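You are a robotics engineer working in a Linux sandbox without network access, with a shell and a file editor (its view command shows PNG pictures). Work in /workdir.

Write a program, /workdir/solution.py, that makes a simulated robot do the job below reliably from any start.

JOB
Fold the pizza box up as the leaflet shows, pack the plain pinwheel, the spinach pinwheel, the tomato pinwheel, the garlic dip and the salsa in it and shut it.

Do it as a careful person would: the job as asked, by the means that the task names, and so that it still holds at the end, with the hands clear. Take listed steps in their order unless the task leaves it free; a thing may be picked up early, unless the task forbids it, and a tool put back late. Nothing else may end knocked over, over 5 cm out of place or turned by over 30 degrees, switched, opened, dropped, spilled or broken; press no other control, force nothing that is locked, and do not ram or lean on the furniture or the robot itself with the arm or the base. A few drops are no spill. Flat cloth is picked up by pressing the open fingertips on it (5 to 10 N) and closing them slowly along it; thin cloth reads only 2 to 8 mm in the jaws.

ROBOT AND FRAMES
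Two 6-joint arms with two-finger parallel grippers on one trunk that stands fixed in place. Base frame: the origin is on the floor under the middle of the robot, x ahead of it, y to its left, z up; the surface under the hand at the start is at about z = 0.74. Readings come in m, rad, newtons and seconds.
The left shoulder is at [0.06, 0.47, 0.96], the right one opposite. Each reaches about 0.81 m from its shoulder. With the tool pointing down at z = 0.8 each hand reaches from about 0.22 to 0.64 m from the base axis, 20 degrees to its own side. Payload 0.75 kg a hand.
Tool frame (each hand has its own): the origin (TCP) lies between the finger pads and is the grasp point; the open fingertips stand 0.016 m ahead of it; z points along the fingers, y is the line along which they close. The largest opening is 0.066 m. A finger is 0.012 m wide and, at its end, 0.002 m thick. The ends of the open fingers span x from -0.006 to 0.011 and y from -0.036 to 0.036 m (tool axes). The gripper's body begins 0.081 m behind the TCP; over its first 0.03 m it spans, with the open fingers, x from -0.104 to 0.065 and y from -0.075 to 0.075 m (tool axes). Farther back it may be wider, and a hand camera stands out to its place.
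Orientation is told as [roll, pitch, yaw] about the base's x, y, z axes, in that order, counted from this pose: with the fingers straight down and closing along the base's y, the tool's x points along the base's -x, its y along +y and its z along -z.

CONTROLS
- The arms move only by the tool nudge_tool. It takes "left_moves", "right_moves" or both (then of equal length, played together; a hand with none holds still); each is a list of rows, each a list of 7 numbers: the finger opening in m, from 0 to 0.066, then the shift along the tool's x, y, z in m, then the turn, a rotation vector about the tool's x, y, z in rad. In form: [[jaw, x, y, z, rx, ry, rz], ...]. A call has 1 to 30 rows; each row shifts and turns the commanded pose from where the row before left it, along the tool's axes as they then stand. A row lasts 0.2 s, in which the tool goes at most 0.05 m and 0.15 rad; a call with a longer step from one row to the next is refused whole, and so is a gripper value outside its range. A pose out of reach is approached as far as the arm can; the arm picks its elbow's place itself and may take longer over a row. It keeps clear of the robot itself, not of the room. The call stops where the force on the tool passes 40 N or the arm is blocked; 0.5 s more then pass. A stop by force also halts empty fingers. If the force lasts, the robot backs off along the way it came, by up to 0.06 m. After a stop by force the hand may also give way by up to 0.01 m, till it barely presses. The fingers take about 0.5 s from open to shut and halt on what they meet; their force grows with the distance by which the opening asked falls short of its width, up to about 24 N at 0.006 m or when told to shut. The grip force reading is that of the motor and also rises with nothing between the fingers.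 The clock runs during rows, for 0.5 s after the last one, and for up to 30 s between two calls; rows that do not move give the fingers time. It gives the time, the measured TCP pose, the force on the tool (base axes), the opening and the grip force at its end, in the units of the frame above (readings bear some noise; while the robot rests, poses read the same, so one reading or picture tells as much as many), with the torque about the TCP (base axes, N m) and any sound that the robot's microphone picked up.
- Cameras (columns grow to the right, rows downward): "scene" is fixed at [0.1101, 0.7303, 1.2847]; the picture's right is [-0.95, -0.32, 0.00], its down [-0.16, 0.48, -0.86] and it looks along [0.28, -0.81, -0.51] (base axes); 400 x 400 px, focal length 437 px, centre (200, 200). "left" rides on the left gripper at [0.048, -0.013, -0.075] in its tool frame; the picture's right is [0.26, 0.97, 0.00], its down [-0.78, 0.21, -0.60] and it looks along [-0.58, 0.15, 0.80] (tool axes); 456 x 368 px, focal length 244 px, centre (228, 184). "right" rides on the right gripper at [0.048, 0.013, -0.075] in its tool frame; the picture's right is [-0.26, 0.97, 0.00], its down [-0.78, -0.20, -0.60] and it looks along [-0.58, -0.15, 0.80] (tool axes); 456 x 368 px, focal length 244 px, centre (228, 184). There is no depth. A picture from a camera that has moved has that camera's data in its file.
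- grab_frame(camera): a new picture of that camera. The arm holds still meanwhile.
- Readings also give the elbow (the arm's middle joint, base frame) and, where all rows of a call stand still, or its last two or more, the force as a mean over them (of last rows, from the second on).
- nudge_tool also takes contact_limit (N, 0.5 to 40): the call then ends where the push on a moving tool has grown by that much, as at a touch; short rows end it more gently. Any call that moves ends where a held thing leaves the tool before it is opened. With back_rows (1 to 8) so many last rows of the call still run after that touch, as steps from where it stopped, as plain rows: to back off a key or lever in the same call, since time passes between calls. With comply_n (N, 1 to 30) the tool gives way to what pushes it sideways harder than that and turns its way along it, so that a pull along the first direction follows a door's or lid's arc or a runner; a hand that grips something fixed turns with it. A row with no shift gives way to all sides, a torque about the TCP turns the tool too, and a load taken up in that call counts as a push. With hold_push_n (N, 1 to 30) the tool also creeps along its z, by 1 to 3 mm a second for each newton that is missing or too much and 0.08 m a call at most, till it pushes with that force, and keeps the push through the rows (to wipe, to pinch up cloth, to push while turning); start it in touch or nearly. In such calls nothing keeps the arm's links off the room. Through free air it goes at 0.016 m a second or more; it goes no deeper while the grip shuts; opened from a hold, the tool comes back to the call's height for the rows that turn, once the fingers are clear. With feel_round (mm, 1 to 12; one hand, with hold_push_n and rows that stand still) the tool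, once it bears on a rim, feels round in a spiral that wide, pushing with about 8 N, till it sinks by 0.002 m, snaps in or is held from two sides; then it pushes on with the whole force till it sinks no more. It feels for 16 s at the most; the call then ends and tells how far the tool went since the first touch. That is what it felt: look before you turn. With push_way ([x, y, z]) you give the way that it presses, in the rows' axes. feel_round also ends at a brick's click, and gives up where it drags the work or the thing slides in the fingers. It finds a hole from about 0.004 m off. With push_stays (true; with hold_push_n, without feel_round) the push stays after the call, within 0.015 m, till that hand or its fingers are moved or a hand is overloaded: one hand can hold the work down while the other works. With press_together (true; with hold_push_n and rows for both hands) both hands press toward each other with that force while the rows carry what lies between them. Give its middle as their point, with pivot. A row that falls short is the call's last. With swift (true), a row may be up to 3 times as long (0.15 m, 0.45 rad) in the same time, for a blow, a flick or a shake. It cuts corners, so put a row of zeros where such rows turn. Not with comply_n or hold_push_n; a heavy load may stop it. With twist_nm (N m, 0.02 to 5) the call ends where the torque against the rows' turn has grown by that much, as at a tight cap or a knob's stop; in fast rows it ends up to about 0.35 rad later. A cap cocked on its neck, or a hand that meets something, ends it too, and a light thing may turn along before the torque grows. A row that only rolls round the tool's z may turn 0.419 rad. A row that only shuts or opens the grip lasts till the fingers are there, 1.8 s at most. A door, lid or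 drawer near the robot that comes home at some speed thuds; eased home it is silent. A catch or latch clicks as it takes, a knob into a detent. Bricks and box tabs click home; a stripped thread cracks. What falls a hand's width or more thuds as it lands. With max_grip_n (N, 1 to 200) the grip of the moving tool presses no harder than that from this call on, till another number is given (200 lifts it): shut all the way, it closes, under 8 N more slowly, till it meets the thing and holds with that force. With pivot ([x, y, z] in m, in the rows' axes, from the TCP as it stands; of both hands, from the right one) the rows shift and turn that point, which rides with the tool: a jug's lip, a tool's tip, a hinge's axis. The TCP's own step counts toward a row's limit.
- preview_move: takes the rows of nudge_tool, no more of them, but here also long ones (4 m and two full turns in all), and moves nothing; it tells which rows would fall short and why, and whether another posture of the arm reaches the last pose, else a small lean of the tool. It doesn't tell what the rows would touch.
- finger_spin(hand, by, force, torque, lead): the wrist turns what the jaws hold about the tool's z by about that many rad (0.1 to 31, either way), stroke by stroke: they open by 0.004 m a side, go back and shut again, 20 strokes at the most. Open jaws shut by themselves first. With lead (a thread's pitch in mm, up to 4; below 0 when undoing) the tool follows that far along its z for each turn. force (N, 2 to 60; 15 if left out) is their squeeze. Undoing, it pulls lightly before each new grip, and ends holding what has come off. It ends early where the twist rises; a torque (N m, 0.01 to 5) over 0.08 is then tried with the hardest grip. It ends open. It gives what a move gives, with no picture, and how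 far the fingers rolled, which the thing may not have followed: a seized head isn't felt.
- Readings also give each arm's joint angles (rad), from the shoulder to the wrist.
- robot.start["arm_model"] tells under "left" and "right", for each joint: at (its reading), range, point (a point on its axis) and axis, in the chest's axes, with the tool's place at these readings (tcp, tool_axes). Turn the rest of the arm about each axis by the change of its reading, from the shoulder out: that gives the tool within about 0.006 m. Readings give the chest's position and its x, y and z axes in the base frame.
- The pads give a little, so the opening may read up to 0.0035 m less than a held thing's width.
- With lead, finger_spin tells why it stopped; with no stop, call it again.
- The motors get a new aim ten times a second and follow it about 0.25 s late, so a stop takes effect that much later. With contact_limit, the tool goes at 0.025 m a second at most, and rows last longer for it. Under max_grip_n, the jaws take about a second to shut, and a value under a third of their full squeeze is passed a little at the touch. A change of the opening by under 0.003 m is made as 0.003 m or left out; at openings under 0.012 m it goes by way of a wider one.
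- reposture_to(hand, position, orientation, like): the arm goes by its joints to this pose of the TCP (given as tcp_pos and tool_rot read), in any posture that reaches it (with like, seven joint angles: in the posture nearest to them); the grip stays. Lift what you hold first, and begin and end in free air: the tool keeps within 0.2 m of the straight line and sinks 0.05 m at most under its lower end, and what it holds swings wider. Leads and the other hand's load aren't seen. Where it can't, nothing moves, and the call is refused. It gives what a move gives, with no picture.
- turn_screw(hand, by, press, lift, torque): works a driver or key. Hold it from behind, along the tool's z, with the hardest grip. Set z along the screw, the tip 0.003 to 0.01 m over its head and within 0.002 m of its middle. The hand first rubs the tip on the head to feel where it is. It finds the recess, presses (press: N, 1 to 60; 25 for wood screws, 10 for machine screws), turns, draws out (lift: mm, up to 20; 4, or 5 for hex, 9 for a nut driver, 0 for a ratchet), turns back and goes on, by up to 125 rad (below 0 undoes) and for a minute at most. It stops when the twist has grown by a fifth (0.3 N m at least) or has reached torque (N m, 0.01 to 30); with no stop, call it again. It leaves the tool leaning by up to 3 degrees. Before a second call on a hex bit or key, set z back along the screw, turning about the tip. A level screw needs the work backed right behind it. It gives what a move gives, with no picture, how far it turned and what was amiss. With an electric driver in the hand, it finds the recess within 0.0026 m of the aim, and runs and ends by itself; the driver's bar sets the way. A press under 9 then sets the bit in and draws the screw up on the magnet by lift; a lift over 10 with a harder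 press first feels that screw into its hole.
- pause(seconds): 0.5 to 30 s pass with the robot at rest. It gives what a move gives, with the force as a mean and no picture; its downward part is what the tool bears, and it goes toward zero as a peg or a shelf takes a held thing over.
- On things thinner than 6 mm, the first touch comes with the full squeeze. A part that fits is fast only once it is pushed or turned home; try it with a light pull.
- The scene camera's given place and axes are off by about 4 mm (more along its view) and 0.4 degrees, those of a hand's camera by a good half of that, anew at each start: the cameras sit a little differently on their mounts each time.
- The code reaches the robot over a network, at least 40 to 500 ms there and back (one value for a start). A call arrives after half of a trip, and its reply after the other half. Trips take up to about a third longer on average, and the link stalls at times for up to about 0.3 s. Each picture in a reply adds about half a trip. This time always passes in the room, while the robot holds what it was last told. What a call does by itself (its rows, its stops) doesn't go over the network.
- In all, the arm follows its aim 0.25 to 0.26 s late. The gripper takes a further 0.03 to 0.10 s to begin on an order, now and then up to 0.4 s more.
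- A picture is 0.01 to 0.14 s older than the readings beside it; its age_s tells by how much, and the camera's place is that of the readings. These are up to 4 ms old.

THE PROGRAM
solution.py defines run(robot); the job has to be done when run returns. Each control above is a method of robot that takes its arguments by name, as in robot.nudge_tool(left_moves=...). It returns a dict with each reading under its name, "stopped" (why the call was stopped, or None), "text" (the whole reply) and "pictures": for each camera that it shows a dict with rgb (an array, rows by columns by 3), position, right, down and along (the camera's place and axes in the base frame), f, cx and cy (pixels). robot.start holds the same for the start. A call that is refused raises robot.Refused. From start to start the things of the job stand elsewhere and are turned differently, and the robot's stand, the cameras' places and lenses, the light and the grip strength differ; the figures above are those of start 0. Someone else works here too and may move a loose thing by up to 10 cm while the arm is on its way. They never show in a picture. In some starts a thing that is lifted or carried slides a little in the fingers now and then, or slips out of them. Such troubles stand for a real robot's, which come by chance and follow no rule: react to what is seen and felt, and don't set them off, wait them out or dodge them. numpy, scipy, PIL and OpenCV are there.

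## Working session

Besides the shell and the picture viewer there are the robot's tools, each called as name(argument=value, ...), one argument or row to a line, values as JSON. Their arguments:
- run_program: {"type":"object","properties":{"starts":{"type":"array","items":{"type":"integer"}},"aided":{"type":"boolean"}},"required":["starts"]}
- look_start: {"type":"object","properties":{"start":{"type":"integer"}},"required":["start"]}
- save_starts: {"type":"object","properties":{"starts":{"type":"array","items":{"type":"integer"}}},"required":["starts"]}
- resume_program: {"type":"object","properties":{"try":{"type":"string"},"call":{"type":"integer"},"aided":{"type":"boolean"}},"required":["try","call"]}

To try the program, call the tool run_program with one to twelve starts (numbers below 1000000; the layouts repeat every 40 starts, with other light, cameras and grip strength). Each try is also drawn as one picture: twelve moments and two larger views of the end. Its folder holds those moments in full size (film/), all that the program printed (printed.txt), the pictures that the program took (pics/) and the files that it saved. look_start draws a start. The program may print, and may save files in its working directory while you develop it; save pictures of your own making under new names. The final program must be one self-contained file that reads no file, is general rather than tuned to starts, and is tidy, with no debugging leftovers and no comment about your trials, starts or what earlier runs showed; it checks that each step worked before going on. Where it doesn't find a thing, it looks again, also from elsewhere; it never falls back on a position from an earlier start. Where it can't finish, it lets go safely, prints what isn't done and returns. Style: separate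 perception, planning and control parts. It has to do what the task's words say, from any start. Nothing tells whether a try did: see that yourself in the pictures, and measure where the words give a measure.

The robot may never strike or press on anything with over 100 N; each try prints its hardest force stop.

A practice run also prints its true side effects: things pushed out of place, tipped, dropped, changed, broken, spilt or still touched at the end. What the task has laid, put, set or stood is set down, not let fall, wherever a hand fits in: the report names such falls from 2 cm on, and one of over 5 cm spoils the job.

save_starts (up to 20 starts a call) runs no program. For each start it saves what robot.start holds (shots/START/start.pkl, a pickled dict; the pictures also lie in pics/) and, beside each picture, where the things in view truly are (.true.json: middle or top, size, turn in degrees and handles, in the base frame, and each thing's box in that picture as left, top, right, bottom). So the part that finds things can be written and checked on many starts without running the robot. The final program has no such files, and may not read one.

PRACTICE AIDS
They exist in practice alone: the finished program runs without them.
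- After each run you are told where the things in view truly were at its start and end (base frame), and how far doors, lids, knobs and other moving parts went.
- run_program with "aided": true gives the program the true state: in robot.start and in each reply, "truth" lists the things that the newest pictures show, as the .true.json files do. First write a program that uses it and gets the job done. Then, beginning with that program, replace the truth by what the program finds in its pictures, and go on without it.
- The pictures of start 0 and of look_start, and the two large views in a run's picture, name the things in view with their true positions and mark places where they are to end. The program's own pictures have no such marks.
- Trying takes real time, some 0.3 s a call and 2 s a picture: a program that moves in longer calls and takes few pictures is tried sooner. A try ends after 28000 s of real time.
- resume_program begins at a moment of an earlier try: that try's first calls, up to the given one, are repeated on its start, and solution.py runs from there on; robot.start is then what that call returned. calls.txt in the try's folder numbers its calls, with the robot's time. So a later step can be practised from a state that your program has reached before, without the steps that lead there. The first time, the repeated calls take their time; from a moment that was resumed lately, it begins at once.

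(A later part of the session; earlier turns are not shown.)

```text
truly, at the end (base frame, m): pizza box middle [0.374, -0.097, 0.741], turned 180.0 degrees; plain pinwheel middle [0.41, -0.127, 0.753], turned -81.0 degrees; pizza box inside top [0.374, -0.099, 0.743], turned 180.0 degrees; spinach pinwheel middle [0.331, -0.13, 0.753], turned -61.0 degrees; tomato pinwheel middle [0.368, -0.091, 0.753], turned 39.0 degrees; garlic dip middle [0.413, -0.052, 0.753], turned 47.0 degrees; salsa middle [0.333, -0.048, 0.753], turned 60.0 degrees; small orange t-shirt middle [0.422, 0.468, 0.772], its own corners (two of the hem, then the upper outer ends) [[0.501, 0.473, 0.741], [0.429, 0.465, 0.741], [0.372, 0.567, 0.741], [0.477, 0.392, 0.741]], the middle of its top edge [0.338, 0.491, 0.745], 20% lying open; pizza box right back ear middle [0.304, -0.195, 0.766], turned to 89.5 degrees (shut 90.0, open 0.0)
truly, parts that move: pizza box right side turns from 90 (shut) to 0 (open) degrees: 0 at the start, -0.1 to 141.1 on the way, 89.5 at the end; pizza box right front ear turns from 90 (shut) to 0 (open) degrees: -0 at the start, -10.6 to 145.8 on the way, 89.6 at the end; pizza box front wall turns from 90 (shut) to 0 (open) degrees: -0 at the start, -0 to 93 on the way, 89.4 at the end; pizza box right back ear turns from 90 (shut) to 0 (open) degrees: 0 at the start, -13 to 147.2 on the way, 89.5 at the end; pizza box wall top turns from 90 (shut) to 0 (open) degrees: -0 at the start, -0 to 94.4 on the way, 89.4 at the end; pizza box back wall turns from 90 (shut) to 0 (open) degrees: -0 at the start, -10.1 to 90.5 on the way, 87.9 at the end; pizza box inner wall turns from 90 (shut) to 0 (open) degrees: 0 at the start, 0 to 104.2 on the way, 89.8 at the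 end; pizza box left side turns from 90 (shut) to 0 (open) degrees: 0 at the start, -0.1 to 141.7 on the way, 89.5 at the end

start 24: the program ran to its end; ended at 1834 s after 713 calls; force stops 0; side effects: none; picture: runs/076_start24/film.png
truly, at the start (base frame, m): pizza box middle [0.424, -0.088, 0.741], turned 157.0 degrees; plain pinwheel middle [0.304, 0.202, 0.754], turned 86.0 degrees; pizza box inside top [0.423, -0.09, 0.743], turned 157.0 degrees; spinach pinwheel middle [0.389, 0.196, 0.754], turned 156.0 degrees; tomato pinwheel middle [0.474, 0.191, 0.754], turned -134.0 degrees; garlic dip middle [0.35, 0.281, 0.754], turned -94.0 degrees; salsa middle [0.439, 0.275, 0.754], turned -94.0 degrees; pizza box right side middle [0.312, -0.04, 0.741], turned to 0.0 degrees (shut 90.0, open 0.0); pizza box right front ear middle [0.362, 0.077, 0.741], turned to -0.0 degrees (shut 90.0, open 0.0); pizza box front wall middle [0.473, 0.028, 0.741], turned to -0.0 degrees (shut 90.0, open 0.0); pizza box right back ear middle [0.263, -0.156, 0.741], turned to 0.0 degrees (shut 90.0, open 0.0); pizza box back wall middle [0.374, -0.204, 0.741], turned to -0.0 degrees (shut 90.0, open 0.0); pizza box wall top middle [0.484, 0.054, 0.741], turned to -0.0 degrees (shut 90.0, open 0.0); black serving tray middle [0.392, 0.237, 0.746], turned -94.0 degrees; pizza box inner wall middle [0.495, 0.079, 0.741], turned to 0.0 degrees (shut 90.0, open 0.0); pizza box left side middle [0.535, -0.136, 0.741], turned to 0.0 degrees (shut 90.0, open 0.0)
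truly, at the end (base frame, m): pizza box middle [0.371, -0.095, 0.741], turned -178.0 degrees; plain pinwheel middle [0.411, -0.126, 0.753], turned 150.0 degrees; spinach pinwheel middle [0.33, -0.134, 0.753], turned 129.0 degrees; tomato pinwheel middle [0.367, -0.087, 0.753], turned -162.0 degrees; garlic dip middle [0.41, -0.046, 0.753], turned 142.0 degrees; salsa middle [0.328, -0.045, 0.753], turned 129.0 degrees; small orange t-shirt middle [0.422, 0.468, 0.772], its own corners (two of the hem, then the upper outer ends) [[0.501, 0.473, 0.741], [0.429, 0.465, 0.741], [0.373, 0.567, 0.741], [0.477, 0.391, 0.741]], the middle of its top edge [0.338, 0.491, 0.745], 20% lying open; pizza box right back ear middle [0.306, -0.196, 0.766], turned to 89.5 degrees (shut 90.0, open 0.0)
truly, parts that move: pizza box right side turns from 90 (shut) to 0 (open) degrees: 0 at the start, -0.1 to 143.9 on the way, 89.6 at the end; pizza box right front ear turns from 90 (shut) to 0 (open) degrees: -0 at the start, -17.7 to 144.6 on the way, 89.6 at the end; pizza box front wall turns from 90 (shut) to 0 (open) degrees: -0 at the start, -0 to 93 on the way, 89.4 at the end; pizza box right back ear turns from 90 (shut) to 0 (open) degrees: 0 at the start, -19.9 to 145.9 on the way, 89.5 at the end; pizza box back wall turns from 90 (shut) to 0 (open) degrees: -0 at the start, -2.9 to 90.5 on the way, 88 at the end; pizza box wall top turns from 90 (shut) to 0 (open) degrees: -0 at the start, -0 to 96.6 on the way, 91.8 at the end; pizza box inner wall turns from 90 (shut) to 0 (open) degrees: 0 at the start, 0 to 100 on the way, 87.3 at the end; pizza box left side turns from 90 (shut) to 0 (open) degrees: 0 at the start, -0.1 to 144.3 on the way, 89.6 at the end

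start 25: the program ran to its end; ended at 1805 s after 697 calls; force stops 1, the hardest at 40 N; side effects: none; picture: runs/076_start25/film.png
truly, at the start (base frame, m): pizza box middle [0.403, -0.176, 0.741], turned 179.0 degrees; plain pinwheel middle [0.368, 0.089, 0.754], turned 90.0 degrees; pizza box inside top [0.403, -0.178, 0.743], turned 179.0 degrees; spinach pinwheel middle [0.453, 0.09, 0.754], turned 160.0 degrees; tomato pinwheel middle [0.538, 0.09, 0.754], turned -130.0 degrees; garlic dip middle [0.407, 0.172, 0.754], turned -90.0 degrees; salsa middle [0.497, 0.172, 0.754], turned -90.0 degrees; pizza box right side middle [0.282, -0.173, 0.741], turned to 0.0 degrees (shut 90.0, open 0.0); pizza box front wall middle [0.406, -0.05, 0.741], turned to -0.0 degrees (shut 90.0, open 0.0); pizza box wall top middle [0.407, -0.022, 0.741], turned to -0.0 degrees (shut 90.0, open 0.0); pizza box left side middle [0.524, -0.179, 0.741], turned to 0.0 degrees (shut 90.0, open 0.0); pizza box right front ear middle [0.285, -0.046, 0.741], turned to -0.0 degrees (shut 90.0, open 0.0); pizza box back wall middle [0.4, -0.303, 0.741], turned to -0.0 degrees (shut 90.0, open 0.0); pizza box inner wall middle [0.407, 0.005, 0.741], turned to 0.0 degrees (shut 90.0, open 0.0); pizza box left front ear middle [0.527, -0.052, 0.741], turned to -0.0 degrees (shut 90.0, open 0.0); pizza box right back ear middle [0.279, -0.299, 0.741], turned to 0.0 degrees (shut 90.0, open 0.0)
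truly, at the end (base frame, m): pizza box middle [0.369, -0.1, 0.741], turned 179.0 degrees; plain pinwheel middle [0.41, -0.128, 0.753], turned 57.0 degrees; pizza box inside top [0.369, -0.101, 0.743], turned 179.0 degrees; spinach pinwheel middle [0.327, -0.136, 0.753], turned 136.0 degrees; tomato pinwheel middle [0.363, -0.094, 0.753], turned -155.0 degrees; garlic dip middle [0.406, -0.054, 0.753], turned -108.0 degrees; salsa middle [0.328, -0.051, 0.753], turned -121.0 degrees; pizza box right back ear middle [0.299, -0.197, 0.766], turned to 89.6 degrees (shut 90.0, open 0.0); pizza box back wall middle [0.368, -0.202, 0.766], turned to 87.8 degrees (shut 90.0, open 0.0)
truly, parts that move: pizza box right side turns from 90 (shut) to 0 (open) degrees: 0 at the start, -0.1 to 144.4 on the way, 89.6 at the end; pizza box front wall turns from 90 (shut) to 0 (open) degrees: -0 at the start, -0 to 92.1 on the way, 89.4 at the end; pizza box wall top turns from 90 (shut) to 0 (open) degrees: -0 at the start, -0 to 93.9 on the way, 91 at the end; pizza box left side turns from 90 (shut) to 0 (open) degrees: 0 at the start, -0.2 to 144.6 on the way, 89.6 at the end; pizza box right front ear turns from 90 (shut) to 0 (open) degrees: -0 at the start, -18.8 to 147.8 on the way, 89.6 at the end; pizza box back wall turns from 90 (shut) to 0 (open) degrees: -0 at the start, -2.9 to 90.5 on the way, 87.8 at the end; pizza box inner wall turns from 90 (shut) to 0 (open) degrees: 0 at the start, 0 to 107.2 on the way, 88.2 at the end; pizza box left front ear turns from 90 (shut) to 0 (open) degrees: -0 at the start, -19.4 to 146.7 on the way, 89.6 at the end

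start 26: the program ran to its end; ended at 1801 s after 697 calls; force stops 0; side effects: none; picture: runs/076_start26/film.png
truly, at the start (base frame, m): pizza box middle [0.393, -0.1, 0.741], turned -162.0 degrees; plain pinwheel middle [0.55, 0.261, 0.754], turned -87.0 degrees; pizza box inside top [0.394, -0.101, 0.743], turned -162.0 degrees; spinach pinwheel middle [0.465, 0.256, 0.754], turned -17.0 degrees; tomato pinwheel middle [0.38, 0.252, 0.754], turned 53.0 degrees; garlic dip middle [0.514, 0.177, 0.754], turned 93.0 degrees; salsa middle [0.425, 0.172, 0.754], turned 93.0 degrees; pizza box right side middle [0.278, -0.138, 0.741], turned to 0.0 degrees (shut 90.0, open 0.0); pizza box front wall middle [0.354, 0.02, 0.741], turned to -0.0 degrees (shut 90.0, open 0.0); pizza box right front ear middle [0.238, -0.016, 0.741], turned to -0.0 degrees (shut 90.0, open 0.0); black serving tray middle [0.467, 0.215, 0.746], turned 93.0 degrees; pizza box wall top middle [0.345, 0.047, 0.741], turned to -0.0 degrees (shut 90.0, open 0.0); pizza box back wall middle [0.432, -0.22, 0.741], turned to -0.0 degrees (shut 90.0, open 0.0); pizza box right back ear middle [0.317, -0.257, 0.741], turned to 0.0 degrees (shut 90.0, open 0.0); pizza box inner wall middle [0.336, 0.073, 0.741], turned to 0.0 degrees (shut 90.0, open 0.0); pizza box left side middle [0.508, -0.062, 0.741], turned to 0.0 degrees (shut 90.0, open 0.0)
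truly, at the end (base frame, m): pizza box middle [0.37, -0.098, 0.741], turned -180.0 degrees; plain pinwheel middle [0.408, -0.133, 0.753], turned 160.0 degrees; pizza box inside top [0.37, -0.1, 0.743], turned -180.0 degrees; spinach pinwheel middle [0.326, -0.137, 0.753], turned -58.0 degrees; tomato pinwheel middle [0.366, -0.092, 0.753], turned 25.0 degrees; garlic dip middle [0.406, -0.054, 0.753], turned 67.0 degrees; salsa middle [0.329, -0.052, 0.753], turned 69.0 degrees; small orange t-shirt middle [0.472, 0.468, 0.772], its own corners (two of the hem, then the upper outer ends) [[0.551, 0.473, 0.741], [0.479, 0.465, 0.741], [0.422, 0.567, 0.741], [0.527, 0.392, 0.741]], the middle of its top edge [0.388, 0.491, 0.745], 20% lying open; pizza box right back ear middle [0.301, -0.197, 0.766], turned to 89.5 degrees (shut 90.0, open 0.0); pizza box back wall middle [0.371, -0.201, 0.766], turned to 87.5 degrees (shut 90.0, open 0.0)
truly, parts that move: pizza box right side turns from 90 (shut) to 0 (open) degrees: 0 at the start, -0.1 to 143 on the way, 89.6 at the end; pizza box front wall turns from 90 (shut) to 0 (open) degrees: -0 at the start, -0 to 92.8 on the way, 89.4 at the end; pizza box right front ear turns from 90 (shut) to 0 (open) degrees: -0 at the start, -14.7 to 148 on the way, 89.6 at the end; pizza box wall top turns from 90 (shut) to 0 (open) degrees: -0 at the start, -0 to 96.6 on the way, 90.6 at the end; pizza box back wall turns from 90 (shut) to 0 (open) degrees: -0 at the start, -2.9 to 90.5 on the way, 87.5 at the end; pizza box right back ear turns from 90 (shut) to 0 (open) degrees: 0 at the start, -17.3 to 135.9 on the way, 89.5 at the end; pizza box inner wall turns from 90 (shut) to 0 (open) degrees: 0 at the start, 0 to 109.8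 on the way, 88.5 at the end; pizza box left side turns from 90 (shut) to 0 (open) degrees: 0 at the start, -0.1 to 145.3 on the way, 89.6 at the end

start 27: the program ran to its end; ended at 1711 s after 649 calls; force stops 0; side effects: none; picture: runs/076_start27/film.png
truly, at the start (base frame, m): pizza box middle [0.452, -0.188, 0.741], turned -157.0 degrees; plain pinwheel middle [0.359, 0.116, 0.754], turned 80.0 degrees; pizza box inside top [0.452, -0.189, 0.743], turned -157.0 degrees; spinach pinwheel middle [0.443, 0.101, 0.754], turned 150.0 degrees; tomato pinwheel middle [0.527, 0.086, 0.754], turned -140.0 degrees; garlic dip middle [0.413, 0.189, 0.754], turned -100.0 degrees; salsa middle [0.502, 0.173, 0.754], turned -100.0 degrees; pizza box wall top middle [0.393, -0.045, 0.741], turned to -0.0 degrees (shut 90.0, open 0.0); pizza box front wall middle [0.403, -0.071, 0.741], turned to -0.0 degrees (shut 90.0, open 0.0); pizza box right front ear middle [0.291, -0.116, 0.741], turned to -0.0 degrees (shut 90.0, open 0.0); pizza box inner wall middle [0.382, -0.02, 0.741], turned to 0.0 degrees (shut 90.0, open 0.0); pizza box right side middle [0.34, -0.234, 0.741], turned to 0.0 degrees (shut 90.0, open 0.0); black serving tray middle [0.45, 0.141, 0.746], turned -100.0 degrees; pizza box left front ear middle [0.515, -0.024, 0.741], turned to -0.0 degrees (shut 90.0, open 0.0); pizza box left side middle [0.564, -0.141, 0.741], turned to 0.0 degrees (shut 90.0, open 0.0); small orange t-shirt middle [0.472, 0.418, 0.772], its own corners (two of the hem, then the upper outer ends) [[0.551, 0.423, 0.741], [0.479, 0.415, 0.741], [0.422, 0.517, 0.741], [0.527, 0.342, 0.741]], the middle of its top edge [0.388, 0.441, 0.745],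 20% lying open
truly, at the end (base frame, m): pizza box middle [0.389, -0.099, 0.741], turned -173.0 degrees; plain pinwheel middle [0.435, -0.125, 0.753], turned -3.0 degrees; pizza box inside top [0.389, -0.101, 0.743], turned -173.0 degrees; spinach pinwheel middle [0.354, -0.143, 0.753], turned 128.0 degrees; tomato pinwheel middle [0.383, -0.096, 0.753], turned -162.0 degrees; garlic dip middle [0.419, -0.052, 0.753], turned -92.0 degrees; salsa middle [0.341, -0.06, 0.753], turned -104.0 degrees; pizza box right back ear middle [0.333, -0.206, 0.766], turned to 89.5 degrees (shut 90.0, open 0.0)
truly, parts that move: pizza box wall top turns from 90 (shut) to 0 (open) degrees: -0 at the start, -0 to 97.4 on the way, 89.9 at the end; pizza box front wall turns from 90 (shut) to 0 (open) degrees: -0 at the start, -0 to 92.6 on the way, 89.4 at the end; pizza box right front ear turns from 90 (shut) to 0 (open) degrees: -0 at the start, -18.4 to 144.2 on the way, 89.6 at the end; pizza box inner wall turns from 90 (shut) to 0 (open) degrees: 0 at the start, 0 to 108.8 on the way, 89.3 at the end; pizza box right side turns from 90 (shut) to 0 (open) degrees: 0 at the start, -0.1 to 144.2 on the way, 89.6 at the end; pizza box left front ear turns from 90 (shut) to 0 (open) degrees: -0 at the start, -19.7 to 147.6 on the way, 89.6 at the end; pizza box left side turns from 90 (shut) to 0 (open) degrees: 0 at the start, 0 to 144.7 on the way, 89.6 at the end; pizza box back wall turns from 90 (shut) to 0 (open) degrees: -0 at the start, -3.2 to 90.5 on the way, 88 at the end

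start 177: the program ran to its end; ended at 1733 s after 614 calls; force stops 1, the hardest at 40 N; side effects: none; picture: runs/076_start177/film.png
truly, at the start (base frame, m): pizza box middle [0.364, -0.06, 0.741], turned 157.0 degrees; plain pinwheel middle [0.493, 0.353, 0.754], turned -87.0 degrees; pizza box inside top [0.364, -0.062, 0.743], turned 157.0 degrees; spinach pinwheel middle [0.409, 0.349, 0.754], turned -17.0 degrees; tomato pinwheel middle [0.324, 0.344, 0.754], turned 53.0 degrees; garlic dip middle [0.458, 0.269, 0.754], turned 93.0 degrees; salsa middle [0.368, 0.265, 0.754], turned 93.0 degrees; pizza box right side middle [0.253, -0.012, 0.741], turned to 0.0 degrees (shut 90.0, open 0.0); pizza box front wall middle [0.414, 0.056, 0.741], turned to -0.0 degrees (shut 90.0, open 0.0); pizza box wall top middle [0.425, 0.081, 0.741], turned to -0.0 degrees (shut 90.0, open 0.0); pizza box right front ear middle [0.304, 0.105, 0.741], turned to -0.0 degrees (shut 90.0, open 0.0); pizza box left side middle [0.476, -0.108, 0.741], turned to 0.0 degrees (shut 90.0, open 0.0); pizza box inner wall middle [0.436, 0.107, 0.741], turned to 0.0 degrees (shut 90.0, open 0.0); pizza box back wall middle [0.314, -0.176, 0.741], turned to -0.0 degrees (shut 90.0, open 0.0); pizza box left front ear middle [0.526, 0.009, 0.741], turned to -0.0 degrees (shut 90.0, open 0.0); black serving tray middle [0.411, 0.308, 0.746], turned 93.0 degrees
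truly, at the end (base frame, m): pizza box middle [0.382, -0.098, 0.741], turned -178.0 degrees; plain pinwheel middle [0.42, -0.128, 0.753], turned -81.0 degrees; pizza box inside top [0.382, -0.1, 0.743], turned -178.0 degrees; spinach pinwheel middle [0.343, -0.14, 0.753], turned -38.0 degrees; tomato pinwheel middle [0.377, -0.095, 0.753], turned 16.0 degrees; garlic dip middle [0.416, -0.054, 0.753], turned 88.0 degrees; salsa middle [0.337, -0.053, 0.753], turned 88.0 degrees; black serving tray middle [0.411, 0.308, 0.746], turned 93.0 degrees; pizza box right back ear middle [0.316, -0.199, 0.766], turned to 89.6 degrees (shut 90.0, open 0.0)
truly, parts that move: pizza box right side turns from 90 (shut) to 0 (open) degrees: 0 at the start, -0.1 to 143.4 on the way, 89.7 at the end; pizza box front wall turns from 90 (shut) to 0 (open) degrees: -0 at the start, -0 to 92.8 on the way, 89.4 at the end; pizza box wall top turns from 90 (shut) to 0 (open) degrees: -0 at the start, -0 to 96.4 on the way, 94.1 at the end; pizza box right front ear turns from 90 (shut) to 0 (open) degrees: -0 at the start, -16.2 to 147.3 on the way, 89.6 at the end; pizza box left side turns from 90 (shut) to 0 (open) degrees: 0 at the start, -0.2 to 143.1 on the way, 89.7 at the end; pizza box inner wall turns from 90 (shut) to 0 (open) degrees: 0 at the start, 0 to 101.5 on the way, 85.1 at the end; pizza box back wall turns from 90 (shut) to 0 (open) degrees: -0 at the start, -2.9 to 90.5 on the way, 89.8 at the end; pizza box left front ear turns from 90 (shut) to 0 (open) degrees: -0 at the start, -14.9 to 145.9 on the way, 89.6 at the end

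start 161: the program ran to its end; ended at 2266 s after 797 calls; force stops 2, the hardest at 58 N; side effects: none; picture: runs/076_start161/film.png
truly, at the start (base frame, m): pizza box middle [0.378, -0.132, 0.741], turned 179.0 degrees; plain pinwheel middle [0.497, 0.265, 0.754], turned -84.0 degrees; pizza box inside top [0.378, -0.134, 0.743], turned 179.0 degrees; spinach pinwheel middle [0.413, 0.257, 0.754], turned -14.0 degrees; tomato pinwheel middle [0.328, 0.249, 0.754], turned 56.0 degrees; garlic dip middle [0.466, 0.18, 0.754], turned 96.0 degrees; salsa middle [0.376, 0.171, 0.754], turned 96.0 degrees; pizza box right front ear middle [0.26, -0.002, 0.741], turned to -0.0 degrees (shut 90.0, open 0.0); pizza box right side middle [0.257, -0.129, 0.741], turned to 0.0 degrees (shut 90.0, open 0.0); pizza box front wall middle [0.381, -0.006, 0.741], turned to -0.0 degrees (shut 90.0, open 0.0); pizza box wall top middle [0.381, 0.022, 0.741], turned to -0.0 degrees (shut 90.0, open 0.0); pizza box inner wall middle [0.382, 0.05, 0.741], turned to 0.0 degrees (shut 90.0, open 0.0); black serving tray middle [0.417, 0.216, 0.746], turned 96.0 degrees; pizza box right back ear middle [0.254, -0.255, 0.741], turned to 0.0 degrees (shut 90.0, open 0.0); pizza box left front ear middle [0.502, -0.007, 0.741], turned to -0.0 degrees (shut 90.0, open 0.0); pizza box left side middle [0.499, -0.135, 0.741], turned to 0.0 degrees (shut 90.0, open 0.0)
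truly, at the end (base frame, m): pizza box middle [0.375, -0.094, 0.741], turned -179.0 degrees; plain pinwheel middle [0.413, -0.122, 0.753], turned 166.0 degrees; pizza box inside top [0.375, -0.095, 0.743], turned -179.0 degrees; spinach pinwheel middle [0.33, -0.128, 0.753], turned -52.0 degrees; tomato pinwheel middle [0.369, -0.089, 0.753], turned -67.0 degrees; garlic dip middle [0.41, -0.046, 0.753], turned 74.0 degrees; salsa middle [0.333, -0.043, 0.753], turned 76.0 degrees; small orange t-shirt middle [0.422, 0.468, 0.772], its own corners (two of the hem, then the upper outer ends) [[0.501, 0.473, 0.741], [0.429, 0.465, 0.741], [0.372, 0.567, 0.741], [0.477, 0.392, 0.741]], the middle of its top edge [0.338, 0.491, 0.745], 20% lying open
truly, parts that move: pizza box right front ear turns from 90 (shut) to 0 (open) degrees: -0 at the start, -8.4 to 145.5 on the way, 89.6 at the end; pizza box right side turns from 90 (shut) to 0 (open) degrees: 0 at the start, -0.1 to 140 on the way, 89.6 at the end; pizza box front wall turns from 90 (shut) to 0 (open) degrees: -0 at the start, -0 to 93.3 on the way, 89.4 at the end; pizza box wall top turns from 90 (shut) to 0 (open) degrees: -0 at the start, -0.1 to 93.8 on the way, 92.5 at the end; pizza box inner wall turns from 90 (shut) to 0 (open) degrees: 0 at the start, 0 to 109.9 on the way, 86.7 at the end; pizza box right back ear turns from 90 (shut) to 0 (open) degrees: 0 at the start, -10.2 to 144.1 on the way, 89.5 at the end; pizza box left front ear turns from 90 (shut) to 0 (open) degrees: -0 at the start, -11.2 to 147 on the way, 89.6 at the end; pizza box left side turns from 90 (shut) to 0 (open) degrees: 0 at the start, -0.2 to 141.4 on the way, 89.6 at the end

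start 163: the program ran to its end; ended at 1082 s after 507 calls; force stops 2, the hardest at 40 N; side effects: none; picture: runs/076_start163/film.png
truly, at the start (base frame, m): pizza box middle [0.381, -0.163, 0.741], turned -169.0 degrees; plain pinwheel middle [0.525, 0.194, 0.754], turned -84.0 degrees; pizza box inside top [0.382, -0.165, 0.743], turned -169.0 degrees; spinach pinwheel middle [0.44, 0.184, 0.754], turned -14.0 degrees; tomato pinwheel middle [0.356, 0.175, 0.754], turned 56.0 degrees; garlic dip middle [0.494, 0.108, 0.754], turned 96.0 degrees; salsa middle [0.404, 0.098, 0.754], turned 96.0 degrees; pizza box front wall middle [0.357, -0.039, 0.741], turned to -0.0 degrees (shut 90.0, open 0.0); pizza box wall top middle [0.352, -0.012, 0.741], turned to -0.0 degrees (shut 90.0, open 0.0); pizza box inner wall middle [0.346, 0.015, 0.741], turned to 0.0 degrees (shut 90.0, open 0.0); pizza box right side middle [0.263, -0.186, 0.741], turned to 0.0 degrees (shut 90.0, open 0.0); pizza box left front ear middle [0.475, -0.014, 0.741], turned to -0.0 degrees (shut 90.0, open 0.0); pizza box left side middle [0.5, -0.139, 0.741], turned to 0.0 degrees (shut 90.0, open 0.0); black serving tray middle [0.445, 0.144, 0.746], turned 96.0 degrees; small orange t-shirt middle [0.422, 0.418, 0.772], its own corners (two of the hem, then the upper outer ends) [[0.501, 0.423, 0.741], [0.429, 0.415, 0.741], [0.373, 0.517, 0.741], [0.477, 0.341, 0.741]], the middle of its top edge [0.338, 0.441, 0.745], 20% lying open; pizza box back wall middle [0.406, -0.287, 0.741], turned to -0.0 degrees (shut 90.0, open 0.0)
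truly, at the end (base frame, m): pizza box middle [0.376, -0.15, 0.742], turned 180.0 degrees; plain pinwheel middle [0.525, 0.196, 0.754], turned -85.0 degrees; pizza box inside top [0.376, -0.151, 0.743], turned 180.0 degrees; spinach pinwheel middle [0.44, 0.188, 0.754], turned -15.0 degrees; tomato pinwheel middle [0.355, 0.18, 0.754], turned 55.0 degrees; garlic dip middle [0.493, 0.11, 0.754], turned 95.0 degrees; salsa middle [0.403, 0.102, 0.754], turned 95.0 degrees; pizza box wall top middle [0.377, -0.051, 0.791], turned to 76.4 degrees (shut 90.0, open 0.0); pizza box inner wall middle [0.377, -0.055, 0.768], turned to 102.5 degrees (shut 90.0, open 0.0); pizza box front wall middle [0.377, -0.048, 0.766], turned to 89.6 degrees (shut 90.0, open 0.0); pizza box right side middle [0.279, -0.149, 0.766], turned to 88.6 degrees (shut 90.0, open 0.0); pizza box left back ear middle [0.474, -0.276, 0.766], turned to -2.5 degrees (shut 90.0, open 0.0); pizza box back wall middle [0.375, -0.276, 0.741], turned to -0.0 degrees (shut 90.0, open 0.0); pizza box left side middle [0.473, -0.15, 0.766], turned to 88.6 degrees (shut 90.0, open 0.0); pizza box left front ear middle [0.445, -0.052, 0.767], turned to 89.6 degrees (shut 90.0, open 0.0); pizza box right back ear middle [0.277, -0.274, 0.766], turned to -2.7 degrees (shut 90.0, open 0.0)
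truly, parts that move: pizza box front wall turns from 90 (shut) to 0 (open) degrees: -0 at the start, -0 to 92.7 on the way, 89.6 at the end; pizza box wall top turns from 90 (shut) to 0 (open) degrees: -0 at the start, -0 to 94.2 on the way, 76.4 at the end; pizza box inner wall turns from 90 (shut) to 0 (open) degrees: 0 at the start, 0 to 109.2 on the way, 102.5 at the end; pizza box right side turns from 90 (shut) to 0 (open) degrees: 0 at the start, -0.1 to 142.5 on the way, 88.6 at the end; pizza box left front ear turns from 90 (shut) to 0 (open) degrees: -0 at the start, -17.6 to 145.2 on the way, 89.6 at the end; pizza box left side turns from 90 (shut) to 0 (open) degrees: 0 at the start, -0.2 to 144 on the way, 88.6 at the end; pizza box back wall turns from 90 (shut) to 0 (open) degrees: -0 at the start, -2.9 to 1 on the way, -0 at the end; pizza box right back ear turns from 90 (shut) to 0 (open) degrees: 0 at the start, -16.3 to 48.4 on the way, -2.7 at the end

start 174: the program ran to its end; ended at 1875 s after 665 calls; force stops 1, the hardest at 40 N; side effects: none; picture: runs/076_start174/film.png
truly, at the start (base frame, m): pizza box middle [0.361, -0.159, 0.741], turned -178.0 degrees; plain pinwheel middle [0.515, 0.247, 0.754], turned -70.0 degrees; pizza box inside top [0.361, -0.161, 0.743], turned -178.0 degrees; spinach pinwheel middle [0.435, 0.218, 0.754], turned 0.0 degrees; tomato pinwheel middle [0.355, 0.189, 0.754], turned 70.0 degrees; garlic dip middle [0.505, 0.156, 0.754], turned 110.0 degrees; salsa middle [0.421, 0.125, 0.754], turned 110.0 degrees; pizza box front wall middle [0.356, -0.033, 0.741], turned to -0.0 degrees (shut 90.0, open 0.0); pizza box wall top middle [0.355, -0.005, 0.741], turned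 to -0.0 degrees (shut 90.0, open 0.0); pizza box inner wall middle [0.354, 0.022, 0.741], turned to 0.0 degrees (shut 90.0, open 0.0); pizza box right front ear middle [0.235, -0.037, 0.741], turned to -0.0 degrees (shut 90.0, open 0.0); pizza box left front ear middle [0.477, -0.027, 0.741], turned to -0.0 degrees (shut 90.0, open 0.0); pizza box right side middle [0.24, -0.164, 0.741], turned to 0.0 degrees (shut 90.0, open 0.0); pizza box left side middle [0.482, -0.155, 0.741], turned to 0.0 degrees (shut 90.0, open 0.0); pizza box back wall middle [0.366, -0.286, 0.741], turned to -0.0 degrees (shut 90.0, open 0.0); black serving tray middle [0.449, 0.179, 0.746], turned 110.0 degrees
truly, at the end (base frame, m): pizza box middle [0.381, -0.096, 0.741], turned 174.0 degrees; plain pinwheel middle [0.374, -0.091, 0.753], turned -104.0 degrees; pizza box inside top [0.38, -0.098, 0.743], turned 174.0 degrees; spinach pinwheel middle [0.42, -0.052, 0.753], turned -15.0 degrees; tomato pinwheel middle [0.414, -0.133, 0.753], turned 105.0 degrees; garlic dip middle [0.335, -0.13, 0.753], turned 114.0 degrees; salsa middle [0.344, -0.044, 0.753], turned 77.0 degrees; small orange t-shirt middle [0.372, 0.418, 0.772], its own corners (two of the hem, then the upper outer ends) [[0.451, 0.423, 0.741], [0.379, 0.415, 0.741], [0.322, 0.517, 0.741], [0.427, 0.341, 0.741]], the middle of its top edge [0.288, 0.441, 0.745], 20% lying open
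truly, parts that move: pizza box front wall turns from 90 (shut) to 0 (open) degrees: -0 at the start, -0 to 92.5 on the way, 89.4 at the end; pizza box wall top turns from 90 (shut) to 0 (open) degrees: -0 at the start, -0 to 97.1 on the way, 93.8 at the end; pizza box inner wall turns from 90 (shut) to 0 (open) degrees: 0 at the start, 0 to 101.3 on the way, 85.3 at the end; pizza box right front ear turns from 90 (shut) to 0 (open) degrees: -0 at the start, -15.2 to 147.4 on the way, 89.6 at the end; pizza box left front ear turns from 90 (shut) to 0 (open) degrees: -0 at the start, -19.3 to 147 on the way, 89.6 at the end; pizza box right side turns from 90 (shut) to 0 (open) degrees: 0 at the start, -0.2 to 143.2 on the way, 89.7 at the end; pizza box left side turns from 90 (shut) to 0 (open) degrees: 0 at the start, -0.1 to 144.5 on the way, 89.7 at the end; pizza box back wall turns from 90 (shut) to 0 (open) degrees: -0 at the start, -3 to 90.5 on the way, 88 at the end
```

```bash
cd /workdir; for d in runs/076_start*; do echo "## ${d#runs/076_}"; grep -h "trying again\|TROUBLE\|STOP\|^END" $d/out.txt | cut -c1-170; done
```

```text
## start161
   STOP 139 stopped in row 13 (right hand): the held thing left the tool; the commanded pose is now the measured one
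   STOP 140 stopped in row 1 (right hand): the held thing left the tool; the commanded pose is now the measured one
   STOP 200 stopped in row 8 (right hand): the force on the tool passed its limit at 58 N (the readings are from after the stop); th
fold the near side up: the right hand was stopped; trying again
   STOP 210 stopped in row 8 (right hand): the force on the tool passed its limit at 52 N (the readings are from after the stop); th
fold the near side up: the right hand was stopped; trying again
   STOP 372 stopped in row 1 (left hand): the held thing left the tool; the commanded pose is now the measured one
END [375 -94 1.0d] BW=88 L=94 FL=85 FBE=90 FWi=88 NBE=90 NWi=88
## start163
   STOP 269 stopped in row 1 (left hand): the held thing left the tool; the commanded pose is now the measured one
   STOP 274 stopped in row 1 (left hand): the held thing left the tool; the commanded pose is now the measured one
   STOP 291 stopped in row 3 (left hand): the force on the tool passed its limit at 40 N (the readings are from after the stop); the
roll the front wall over: the inner wall does not go home; trying again
roll the front wall over: the left hand finds no free way; trying again
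roll the front wall over: the left hand finds no free way; trying again
roll the front wall over: the left hand finds no free way; trying again
roll the front wall over: the left hand finds no free way; trying again
   STOP 368 stopped in row 1 (left hand): the force on the tool passed its limit at 40 N (the readings are from after the stop); the
roll the front wall over: the left hand was stopped; trying again
roll the front wall over: the box is not where it was; trying again
   STOP 444 stopped in row 1 (left hand): the held thing left the tool; the commanded pose is now the measured one
   STOP 448 stopped in row 1 (left hand): the held thing left the tool; the commanded pose is now the measured one
   STOP 452 stopped in row 1 (left hand): the held thing left the tool; the commanded pose is now the measured one
   STOP 456 stopped in row 1 (left hand): the held thing left the tool; the commanded pose is now the measured one
roll the front wall over: the box is not where it was; trying again
TROUBLE Trouble('could not roll the front wall over')
## start174
   STOP 149 stopped in row 5 (right hand): the force on the tool passed its limit at 40 N (the readings are from after the stop); th
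fold the near side up: the right hand was stopped; trying again
   STOP 160 stopped in row 11 (right hand): the held thing left the tool; the commanded pose is now the measured one
   STOP 278 stopped in row 1 (left hand): the held thing left the tool; the commanded pose is now the measured one
   STOP 281 stopped in row 1 (left hand): the held thing left the tool; the commanded pose is now the measured one
   STOP 284 stopped in row 1 (left hand): the held thing left the tool; the commanded pose is now the measured one
   STOP 288 stopped in row 1 (left hand): the held thing left the tool; the commanded pose is now the measured one
   STOP 292 stopped in row 1 (left hand): the held thing left the tool; the commanded pose is now the measured one
   STOP 295 stopped in row 1 (left hand): the held thing left the tool; the commanded pose is now the measured one
END [381 -96 -6.0d] BW=88 L=94 FL=86 FBE=90 FWi=88 NBE=90 NWi=88
## start177
   STOP 89 stopped in row 3 (right hand): the force on the tool passed its limit at 40 N (the readings are from after the stop); th
fold the far side up: the right hand was stopped; trying again
   STOP 157 stopped in row 11 (right hand): the held thing left the tool; the commanded pose is now the measured one
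   STOP 271 stopped in row 1 (left hand): the held thing left the tool; the commanded pose is now the measured one
   STOP 275 stopped in row 1 (left hand): the held thing left the tool; the commanded pose is now the measured one
   STOP 280 stopped in row 1 (left hand): the held thing left the tool; the commanded pose is now the measured one
   STOP 283 stopped in row 1 (left hand): the held thing left the tool; the commanded pose is now the measured one
END [382 -98 2.0d] BW=90 L=92 FL=88 FBE=90 FWi=88 NBE=90 NWi=88
## start20
   STOP 68 stopped in row 2 (right hand): the held thing left the tool; the commanded pose is now the measured one
   STOP 105 stopped in row 7 (right hand): the force on the tool passed its limit at 40 N (the readings are from after the stop); th
fold the near side up: the right hand was stopped; trying again
   STOP 114 stopped in row 11 (right hand): the held thing left the tool; the commanded pose is now the measured one
   STOP 186 stopped in row 11 (right hand): the held thing left the tool; the commanded pose is now the measured one
   STOP 313 stopped in row 1 (left hand): the held thing left the tool; the commanded pose is now the measured one
pack the five things: the plain pinwheel is not in the fingers; trying again
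END [372 -95 0.0d] BW=88 L=94 FL=87 FBE=90 FWi=88 NBE=90 NWi=88
## start21
   STOP 289 stopped in row 2 (left hand): the held thing left the tool; the commanded pose is now the measured one
   STOP 302 stopped in row 1 (left hand): the held thing left the tool; the commanded pose is now the measured one
pack the five things: the salsa is not in the fingers; trying again
END [378 -103 -1.0d] BW=88 L=94 FL=86 FBE=89 FWi=88 NBE=89 NWi=88
## start22
   STOP 67 stopped in row 5 (right hand): the held thing left the tool; the commanded pose is now the measured one
   STOP 310 stopped in row 1 (left hand): the held thing left the tool; the commanded pose is now the measured one
   STOP 317 stopped in row 1 (left hand): the held thing left the tool; the commanded pose is now the measured one
END [374 -79 6.0d] BW=88 L=94 FL=86 FBE=89 FWi=88 NBE=89 NWi=88
## start23
   STOP 58 stopped in row 2 (right hand): the held thing left the tool; the commanded pose is now the measured one
   STOP 103 stopped in row 11 (right hand): the held thing left the tool; the commanded pose is now the measured one
   STOP 285 stopped in row 1 (left hand): the held thing left the tool; the commanded pose is now the measured one
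   STOP 292 stopped in row 1 (left hand): the held thing left the tool; the commanded pose is now the measured one
   STOP 541 stopped in row 6 (left hand): the held thing left the tool; the commanded pose is now the measured one
pack the five things: the spinach pinwheel is not in the fingers; trying again
END [374 -97 -0.0d] BW=88 L=94 FL=86 FBE=90 FWi=88 NBE=90 NWi=88
## start24
   STOP 57 stopped in row 2 (right hand): the held thing left the tool; the commanded pose is now the measured one
   STOP 146 stopped in row 11 (right hand): the held thing left the tool; the commanded pose is now the measured one
   STOP 175 stopped in row 2 (right hand): the held thing left the tool; the commanded pose is now the measured one
   STOP 233 stopped in row 11 (right hand): the held thing left the tool; the commanded pose is now the measured one
   STOP 354 stopped in row 2 (left hand): the held thing left the tool; the commanded pose is now the measured one
   STOP 361 stopped in row 1 (left hand): the held thing left the tool; the commanded pose is now the measured one
   STOP 364 stopped in row 1 (left hand): the held thing left the tool; the commanded pose is now the measured one
   STOP 365 stopped in row 1 (left hand): the held thing left the tool; the commanded pose is now the measured one
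   STOP 371 stopped in row 1 (left hand): the held thing left the tool; the commanded pose is now the measured one
END [371 -95 2.0d] BW=88 L=94 FL=86 FBE=90 FWi=88 NBE=90 NWi=88
## start25
   STOP 283 stopped in row 1 (left hand): the held thing left the tool; the commanded pose is now the measured one
   STOP 287 stopped in row 1 (left hand): the held thing left the tool; the commanded pose is now the measured one
   STOP 291 stopped in row 1 (left hand): the held thing left the tool; the commanded pose is now the measured one
   STOP 295 stopped in row 1 (left hand): the held thing left the tool; the commanded pose is now the measured one
   STOP 299 stopped in row 1 (left hand): the held thing left the tool; the commanded pose is now the measured one
   STOP 350 stopped in row 14 (left hand): the force on the tool passed its limit at 40 N (the readings are from after the stop); th
roll the front wall over: the left hand was stopped; trying again
END [369 -100 -0.6d] BW=88 L=94 FL=86 FBE=90 FWi=88 NBE=90 NWi=88
## start26
   STOP 148 stopped in row 2 (right hand): the held thing left the tool; the commanded pose is now the measured one
   STOP 156 stopped in row 11 (right hand): the held thing left the tool; the commanded pose is now the measured one
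   STOP 276 stopped in row 1 (left hand): the held thing left the tool; the commanded pose is now the measured one
   STOP 280 stopped in row 1 (left hand): the held thing left the tool; the commanded pose is now the measured one
   STOP 285 stopped in row 1 (left hand): the held thing left the tool; the commanded pose is now the measured one
END [370 -98 0.5d] BW=88 L=94 FL=86 FBE=90 FWi=88 NBE=90 NWi=88
## start27
   STOP 174 stopped in row 2 (right hand): the held thing left the tool; the commanded pose is now the measured one
   STOP 182 stopped in row 11 (right hand): the held thing left the tool; the commanded pose is now the measured one
   STOP 296 stopped in row 1 (left hand): the held thing left the tool; the commanded pose is now the measured one
   STOP 304 stopped in row 1 (left hand): the held thing left the tool; the commanded pose is now the measured one
END [389 -99 7.0d] BW=88 L=94 FL=88 FBE=90 FWi=88 NBE=90 NWi=88
```

```bash
cd /workdir && sed -n '/DONE b/,$p' runs/076_start163/out.txt | cut -c1-220 | head -90; grep -h WING runs/076_start*/out.txt | cut -c1-150
```

```text
214 DONE b t=516 [344 -233 -3.4d] FS=84 FFE=80 FBE=-3 NS=82 NFE=78 NBE=-3 
215 == handling[(far side, 27, 0, 1, 0, 84), slide]  spare 14 t=517 [344 -233 -3.4d] FS=84 FFE=80 FBE=-3 NS=82 NFE=78 NBE=-3
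223 == handling[(far side, 30, -65, 1, -35, None), tip] hold_down[left, (0, 135, 1.3), 30, 100, 14] spare 14 t=538 [346 -175 -0.7d] FS=84 FFE=80 FBE=-3 NS=82 NFE=78 NBE=-3
243 == roll_over[15, -1, 27] hold_down[(30, -35, 1.3), 34, -90, 66.0] spare 4 t=593 [348 -178 -0.6d] FW=27 FS=82 FFE=81 FBE=-3 NS=80 NFE=80 NBE=-3
   STOP 269 stopped in row 1 (left hand): the held thing left the tool; the commanded pose is now the measured one
   STOP 274 stopped in row 1 (left hand): the held thing left the tool; the commanded pose is now the measured one
284    grip w31.6 g19 86.4 46.6 100.6 tab v70.2 z13.5 (-13 72 6.9) (-13 103 5.7) lean2  
286    grip w31.2 g18 86.5 45.5 101.9 tab v70.4 z13.5 (-13 73 6.8) (-13 104 5.6) lean2  
288    grip w30.8 g21 86.7 43.7 104.5 tab v71.1 z13.1 (-13 73 6.4) (-13 104 4.9) lean2  
289    latched w30.4 g22 86.9 42.9 105.8 tab v71.5 z12.8 (-13 73 6.6) (-13 104 4.9) lean3  
   STOP 291 stopped in row 3 (left hand): the force on the tool passed its limit at 40 N (the readings are from after the stop); the
roll the front wall over: the inner wall does not go home; trying again
302   #68 r diff m370 s2.1 z1 err 8 16 0.7d FW=64+28~3 WT=48-16~4 IW=63-3~4 FFE=86-5~4 FBE=-3+3~1 NS=85-4~1
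305 == roll_over[40, -1, 15] hold_down[(30, -35, 1.3), 34, -90, 66.0] spare 9 t=693 [340 -174 2.6d] FW=64 WT=48 IW=63 FS=86 FFE=86 FBE=-3 NS=85 NFE=86 NBE=-3
roll the front wall over: the left hand finds no free way; trying again
316 == roll_over[40, -1, 15] hold_down[(30, -35, 1.3), 34, -90, 66.0] spare 9 t=723 [338 -173 2.6d z2 r1 p0] FW=63 WT=48 IW=63 FS=86 FFE=86 FBE=-3 NS=85 NFE=86 NBE=-3
roll the front wall over: the left hand finds no free way; trying again
326 == roll_over[40, -1, 15] hold_down[(30, -35, 1.3), 34, -90, 66.0] spare 10 t=744 [338 -174 2.3d z2 r1 p0] FW=63 WT=48 IW=63 FS=86 FFE=86 FBE=-3 NS=85 NFE=85 NBE=-3
roll the front wall over: the left hand finds no free way; trying again
336 == roll_over[40, -1, 15] hold_down[(30, -35, 1.3), 34, -90, 66.0] spare 10 t=762 [338 -174 2.4d z3 r1 p0] FW=62 WT=48 IW=63 FS=86 FFE=86 FBE=-2 NS=85 NFE=85 NBE=-3
roll the front wall over: the left hand finds no free way; trying again
346 == roll_over[40, -1, 15] hold_down[(30, -35, 1.3), 34, -90, 66.0] spare 10 t=780 [337 -175 2.2d z3 r1 p0] FW=62 WT=48 IW=63 FS=86 FFE=86 FBE=-2 NS=85 NFE=85 NBE=-3
350   #91 r uncl m116 s0.8 z2 err 7 8 0.7d FW=52+22~1 WT=48-11~2 IW=60+8~3 FS=86-4~0 FFE=86-8~8
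   STOP 368 stopped in row 1 (left hand): the force on the tool passed its limit at 40 N (the readings are from after the stop); the
roll the front wall over: the left hand was stopped; trying again
383 == handling[(far side, 27, 0, 1, 0, np.float64(84.7315309092361)), slide]  spare 14 t=867 [339 -179 2.4d] FW=42 WT=51 IW=56 FS=86 FFE=87 FBE=-2 NS=85 NFE=85 NBE=-3
400 == roll_over[40, 1, 15] hold_down[(30, -35, 1.3), 34, -90, 66.0] spare 14 t=900 [373 -152 -0.3d] FW=42 WT=51 IW=56 FS=84 FFE=87 FBE=-2 NS=85 NFE=85 NBE=-3
406   #104 l diff m338 s1.8 z0 err 6 -1 -0.1d WT=51+5~2 IW=56-3~2
roll the front wall over: the box is not where it was; trying again
417 == roll_over[40, 1, 15] hold_down[(30, -35, 1.3), 34, -90, 66.0] spare 14 t=938 [376 -151 -0.4d] FW=42 WT=51 IW=56 FS=84 FFE=87 FBE=-2 NS=85 NFE=85 NBE=-3
426   #111 l diff m334 s1.6 z0 err 7 -0 -0.0d WT=51+5~2 IW=56-3~2
   STOP 444 stopped in row 1 (left hand): the held thing left the tool; the commanded pose is now the measured one
   STOP 448 stopped in row 1 (left hand): the held thing left the tool; the commanded pose is now the measured one
   STOP 452 stopped in row 1 (left hand): the held thing left the tool; the commanded pose is now the measured one
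   STOP 456 stopped in row 1 (left hand): the held thing left the tool; the commanded pose is now the measured one
459    grip w8.6 g22 89.9 71.4 108.8 tab v95.2 z1.0 (-38 103 3.7) (-38 94 3.8) lean0  
461    grip w8.6 g22 89.9 71.0 109.2 tab v95.3 z1.1 (-36 103 15.9) (-36 95 16.0) lean0  
462    grip8 w9.0 g9 89.9 71.0 109.1 tab v95.2 z1.1 (-35 103 16.3) (-35 94 16.4) lean0  
469    grip w8.6 g22 89.8 74.6 105.7 tab v95.2 z0.7 (-40 103 13.9) (-40 94 13.9) lean-0  
470    grip11 w8.6 g12 89.8 74.6 105.6 tab v95.1 z0.7 (-39 103 13.9) (-39 94 13.9) lean-0  
477    grip w8.6 g22 89.7 76.2 104.1 tab v95.2 z0.5 (-35 103 14.7) (-35 95 14.7) lean-0  
478    grip11 w8.6 g12 89.7 76.2 104.1 tab v95.2 z0.5 (-35 103 14.7) (-35 94 14.7) lean-0  
483    latched w9.0 g12 89.7 76.7 103.6 tab v95.1 z0.4 (-35 103 14.9) (-35 94 15.1) lean1  
496 == roll_over[40, 1, 15] hold_down[(30, -35, 1.3), 34, -90, 66.0] spare 14 t=1046 [375 -151 -0.3d] FW=90 WT=76 IW=102 FS=89 FFE=90 FBE=-2 NS=89 NFE=90 NBE=-3
506   #118 l diff m390 s5.9 z0 err 9 -1 -0.0d WT=76-55~3 IW=102-34~3 NS=89-4~1
roll the front wall over: the box is not where it was; trying again
TROUBLE Trouble('could not roll the front wall over')
    WING far wing 84/84.0/81.0 w2.2 | 147/146.2/139.8 w2.9 | 147/146.7/144.3 w2.2 | g20 slope22 | 97/97.6/97.1 w1.9 => 86.0
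    WING near wing 84/84.2/83.7 w2.1 | 147/146.1/143.9 w2.2 | 147/146.8/145.5 w2.1 | g20 slope21 | 97/97.2/96.8 w2.1 => 86.9
    WING far wing 84/84.1/83.4 w2.0 | 147/146.0/144.5 w2.0 | 147/146.3/145.5 w2.0 | g31 slopenan | 97/97.1/96.8 w2.0 => 86.9
    WING near wing 84/83.7/82.9 w2.0 | 147/145.8/144.2 w2.0 | 147/145.8/143.9 w2.0 | g31 slopenan | 97/96.8/96.3 w2.0 => 85.7
    WING far wing 84/84.2/83.3 w1.8 | 147/145.6/144.0 w2.1 | 147/146.0/145.1 w2.1 | g29 slopenan | 97/97.1/96.6 w1.8 => 86.6
    WING near wing 84/84.0/83.0 w1.8 | 147/145.6/143.6 w2.1 | 147/146.4/145.3 w1.8 | g29 slopenan | 97/97.0/96.7 w1.8 => 86.7
    WING far wing 84/84.3/83.2 w2.0 | 147/146.1/144.2 w2.0 | 147/145.9/143.7 w2.0 | g33 slopenan | 97/96.8/96.2 w2.0 => 85.5
    WING near wing 84/84.0/83.2 w2.0 | 147/145.8/143.9 w2.0 | 147/146.4/145.2 w2.0 | g32 slopenan | 97/97.0/96.6 w1.7 => 86.7
    WING far wing 84/84.3/83.8 w2.0 | 147/146.0/144.9 w2.0 | 147/146.2/144.8 w2.0 | g28 slopenan | 97/96.9/96.5 w2.0 => 86.4
    WING near wing 84/84.0/82.9 w2.0 | 147/145.6/143.2 w2.2 | 147/146.3/144.9 w2.0 | g28 slopenan | 97/97.1/96.7 w2.0 => 86.5
    WING far wing 84/84.0/83.2 w1.9 | 147/146.2/144.6 w1.9 | 147/146.5/145.8 w1.9 | g28 slopenan | 97/97.3/97.1 w1.9 => 87.0
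    WING near wing 84/84.1/82.9 w1.9 | 147/146.5/145.0 w1.9 | 147/146.6/145.1 w1.9 | g28 slopenan | 97/97.0/96.2 w1.9 => 86.6
    WING far wing 84/84.1/83.1 w2.0 | 147/146.3/144.6 w2.0 | 147/146.2/144.4 w2.0 | g26 slopenan | 97/97.2/96.7 w2.0 => 86.1
    WING near wing 84/84.0/83.2 w2.0 | 147/145.9/143.8 w2.1 | 147/145.9/143.5 w2.1 | g26 slopenan | 97/96.9/96.4 w2.0 => 85.4
    WING far wing 84/84.5/83.4 w2.0 | 147/146.3/144.7 w2.0 | 147/146.4/144.4 w2.0 | g29 slopenan | 97/97.1/96.6 w2.0 => 86.1
    WING near wing 84/84.2/83.2 w2.0 | 147/146.0/144.4 w2.0 | 147/146.1/144.2 w2.0 | g29 slopenan | 97/96.8/96.0 w2.0 => 86.0
    WING far wing 84/84.1/83.2 w2.0 | 147/146.5/144.7 w2.0 | 147/147.0/145.8 w2.0 | g32 slope23 | 97/97.4/97.5 w1.8 => 87.1
    WING near wing 84/84.3/83.1 w2.0 | 147/146.3/144.8 w2.0 | 147/146.5/145.3 w2.0 | g32 slope18 | 97/97.1/96.8 w2.0 => 86.7
    WING far wing 84/84.1/83.1 w1.9 | 147/146.3/144.6 w1.9 | 147/146.7/145.5 w1.9 | g33 slopenan | 97/97.5/97.1 w1.9 => 86.9
    WING near wing 84/84.1/83.2 w1.9 | 147/145.8/144.1 w1.9 | 147/145.8/143.7 w1.9 | g33 slopenan | 97/96.7/96.3 w1.9 => 85.5
    WING far wing 84/84.0/83.4 w1.9 | 147/146.2/145.2 w1.9 | 147/146.2/145.2 w1.9 | g33 slopenan | 97/96.7/96.4 w1.9 => 86.7
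    WING near wing 84/83.9/83.1 w1.9 | 147/146.3/145.3 w1.9 | 147/146.5/145.2 w1.9 | g33 slopenan | 97/96.9/96.5 w1.9 => 86.7
```

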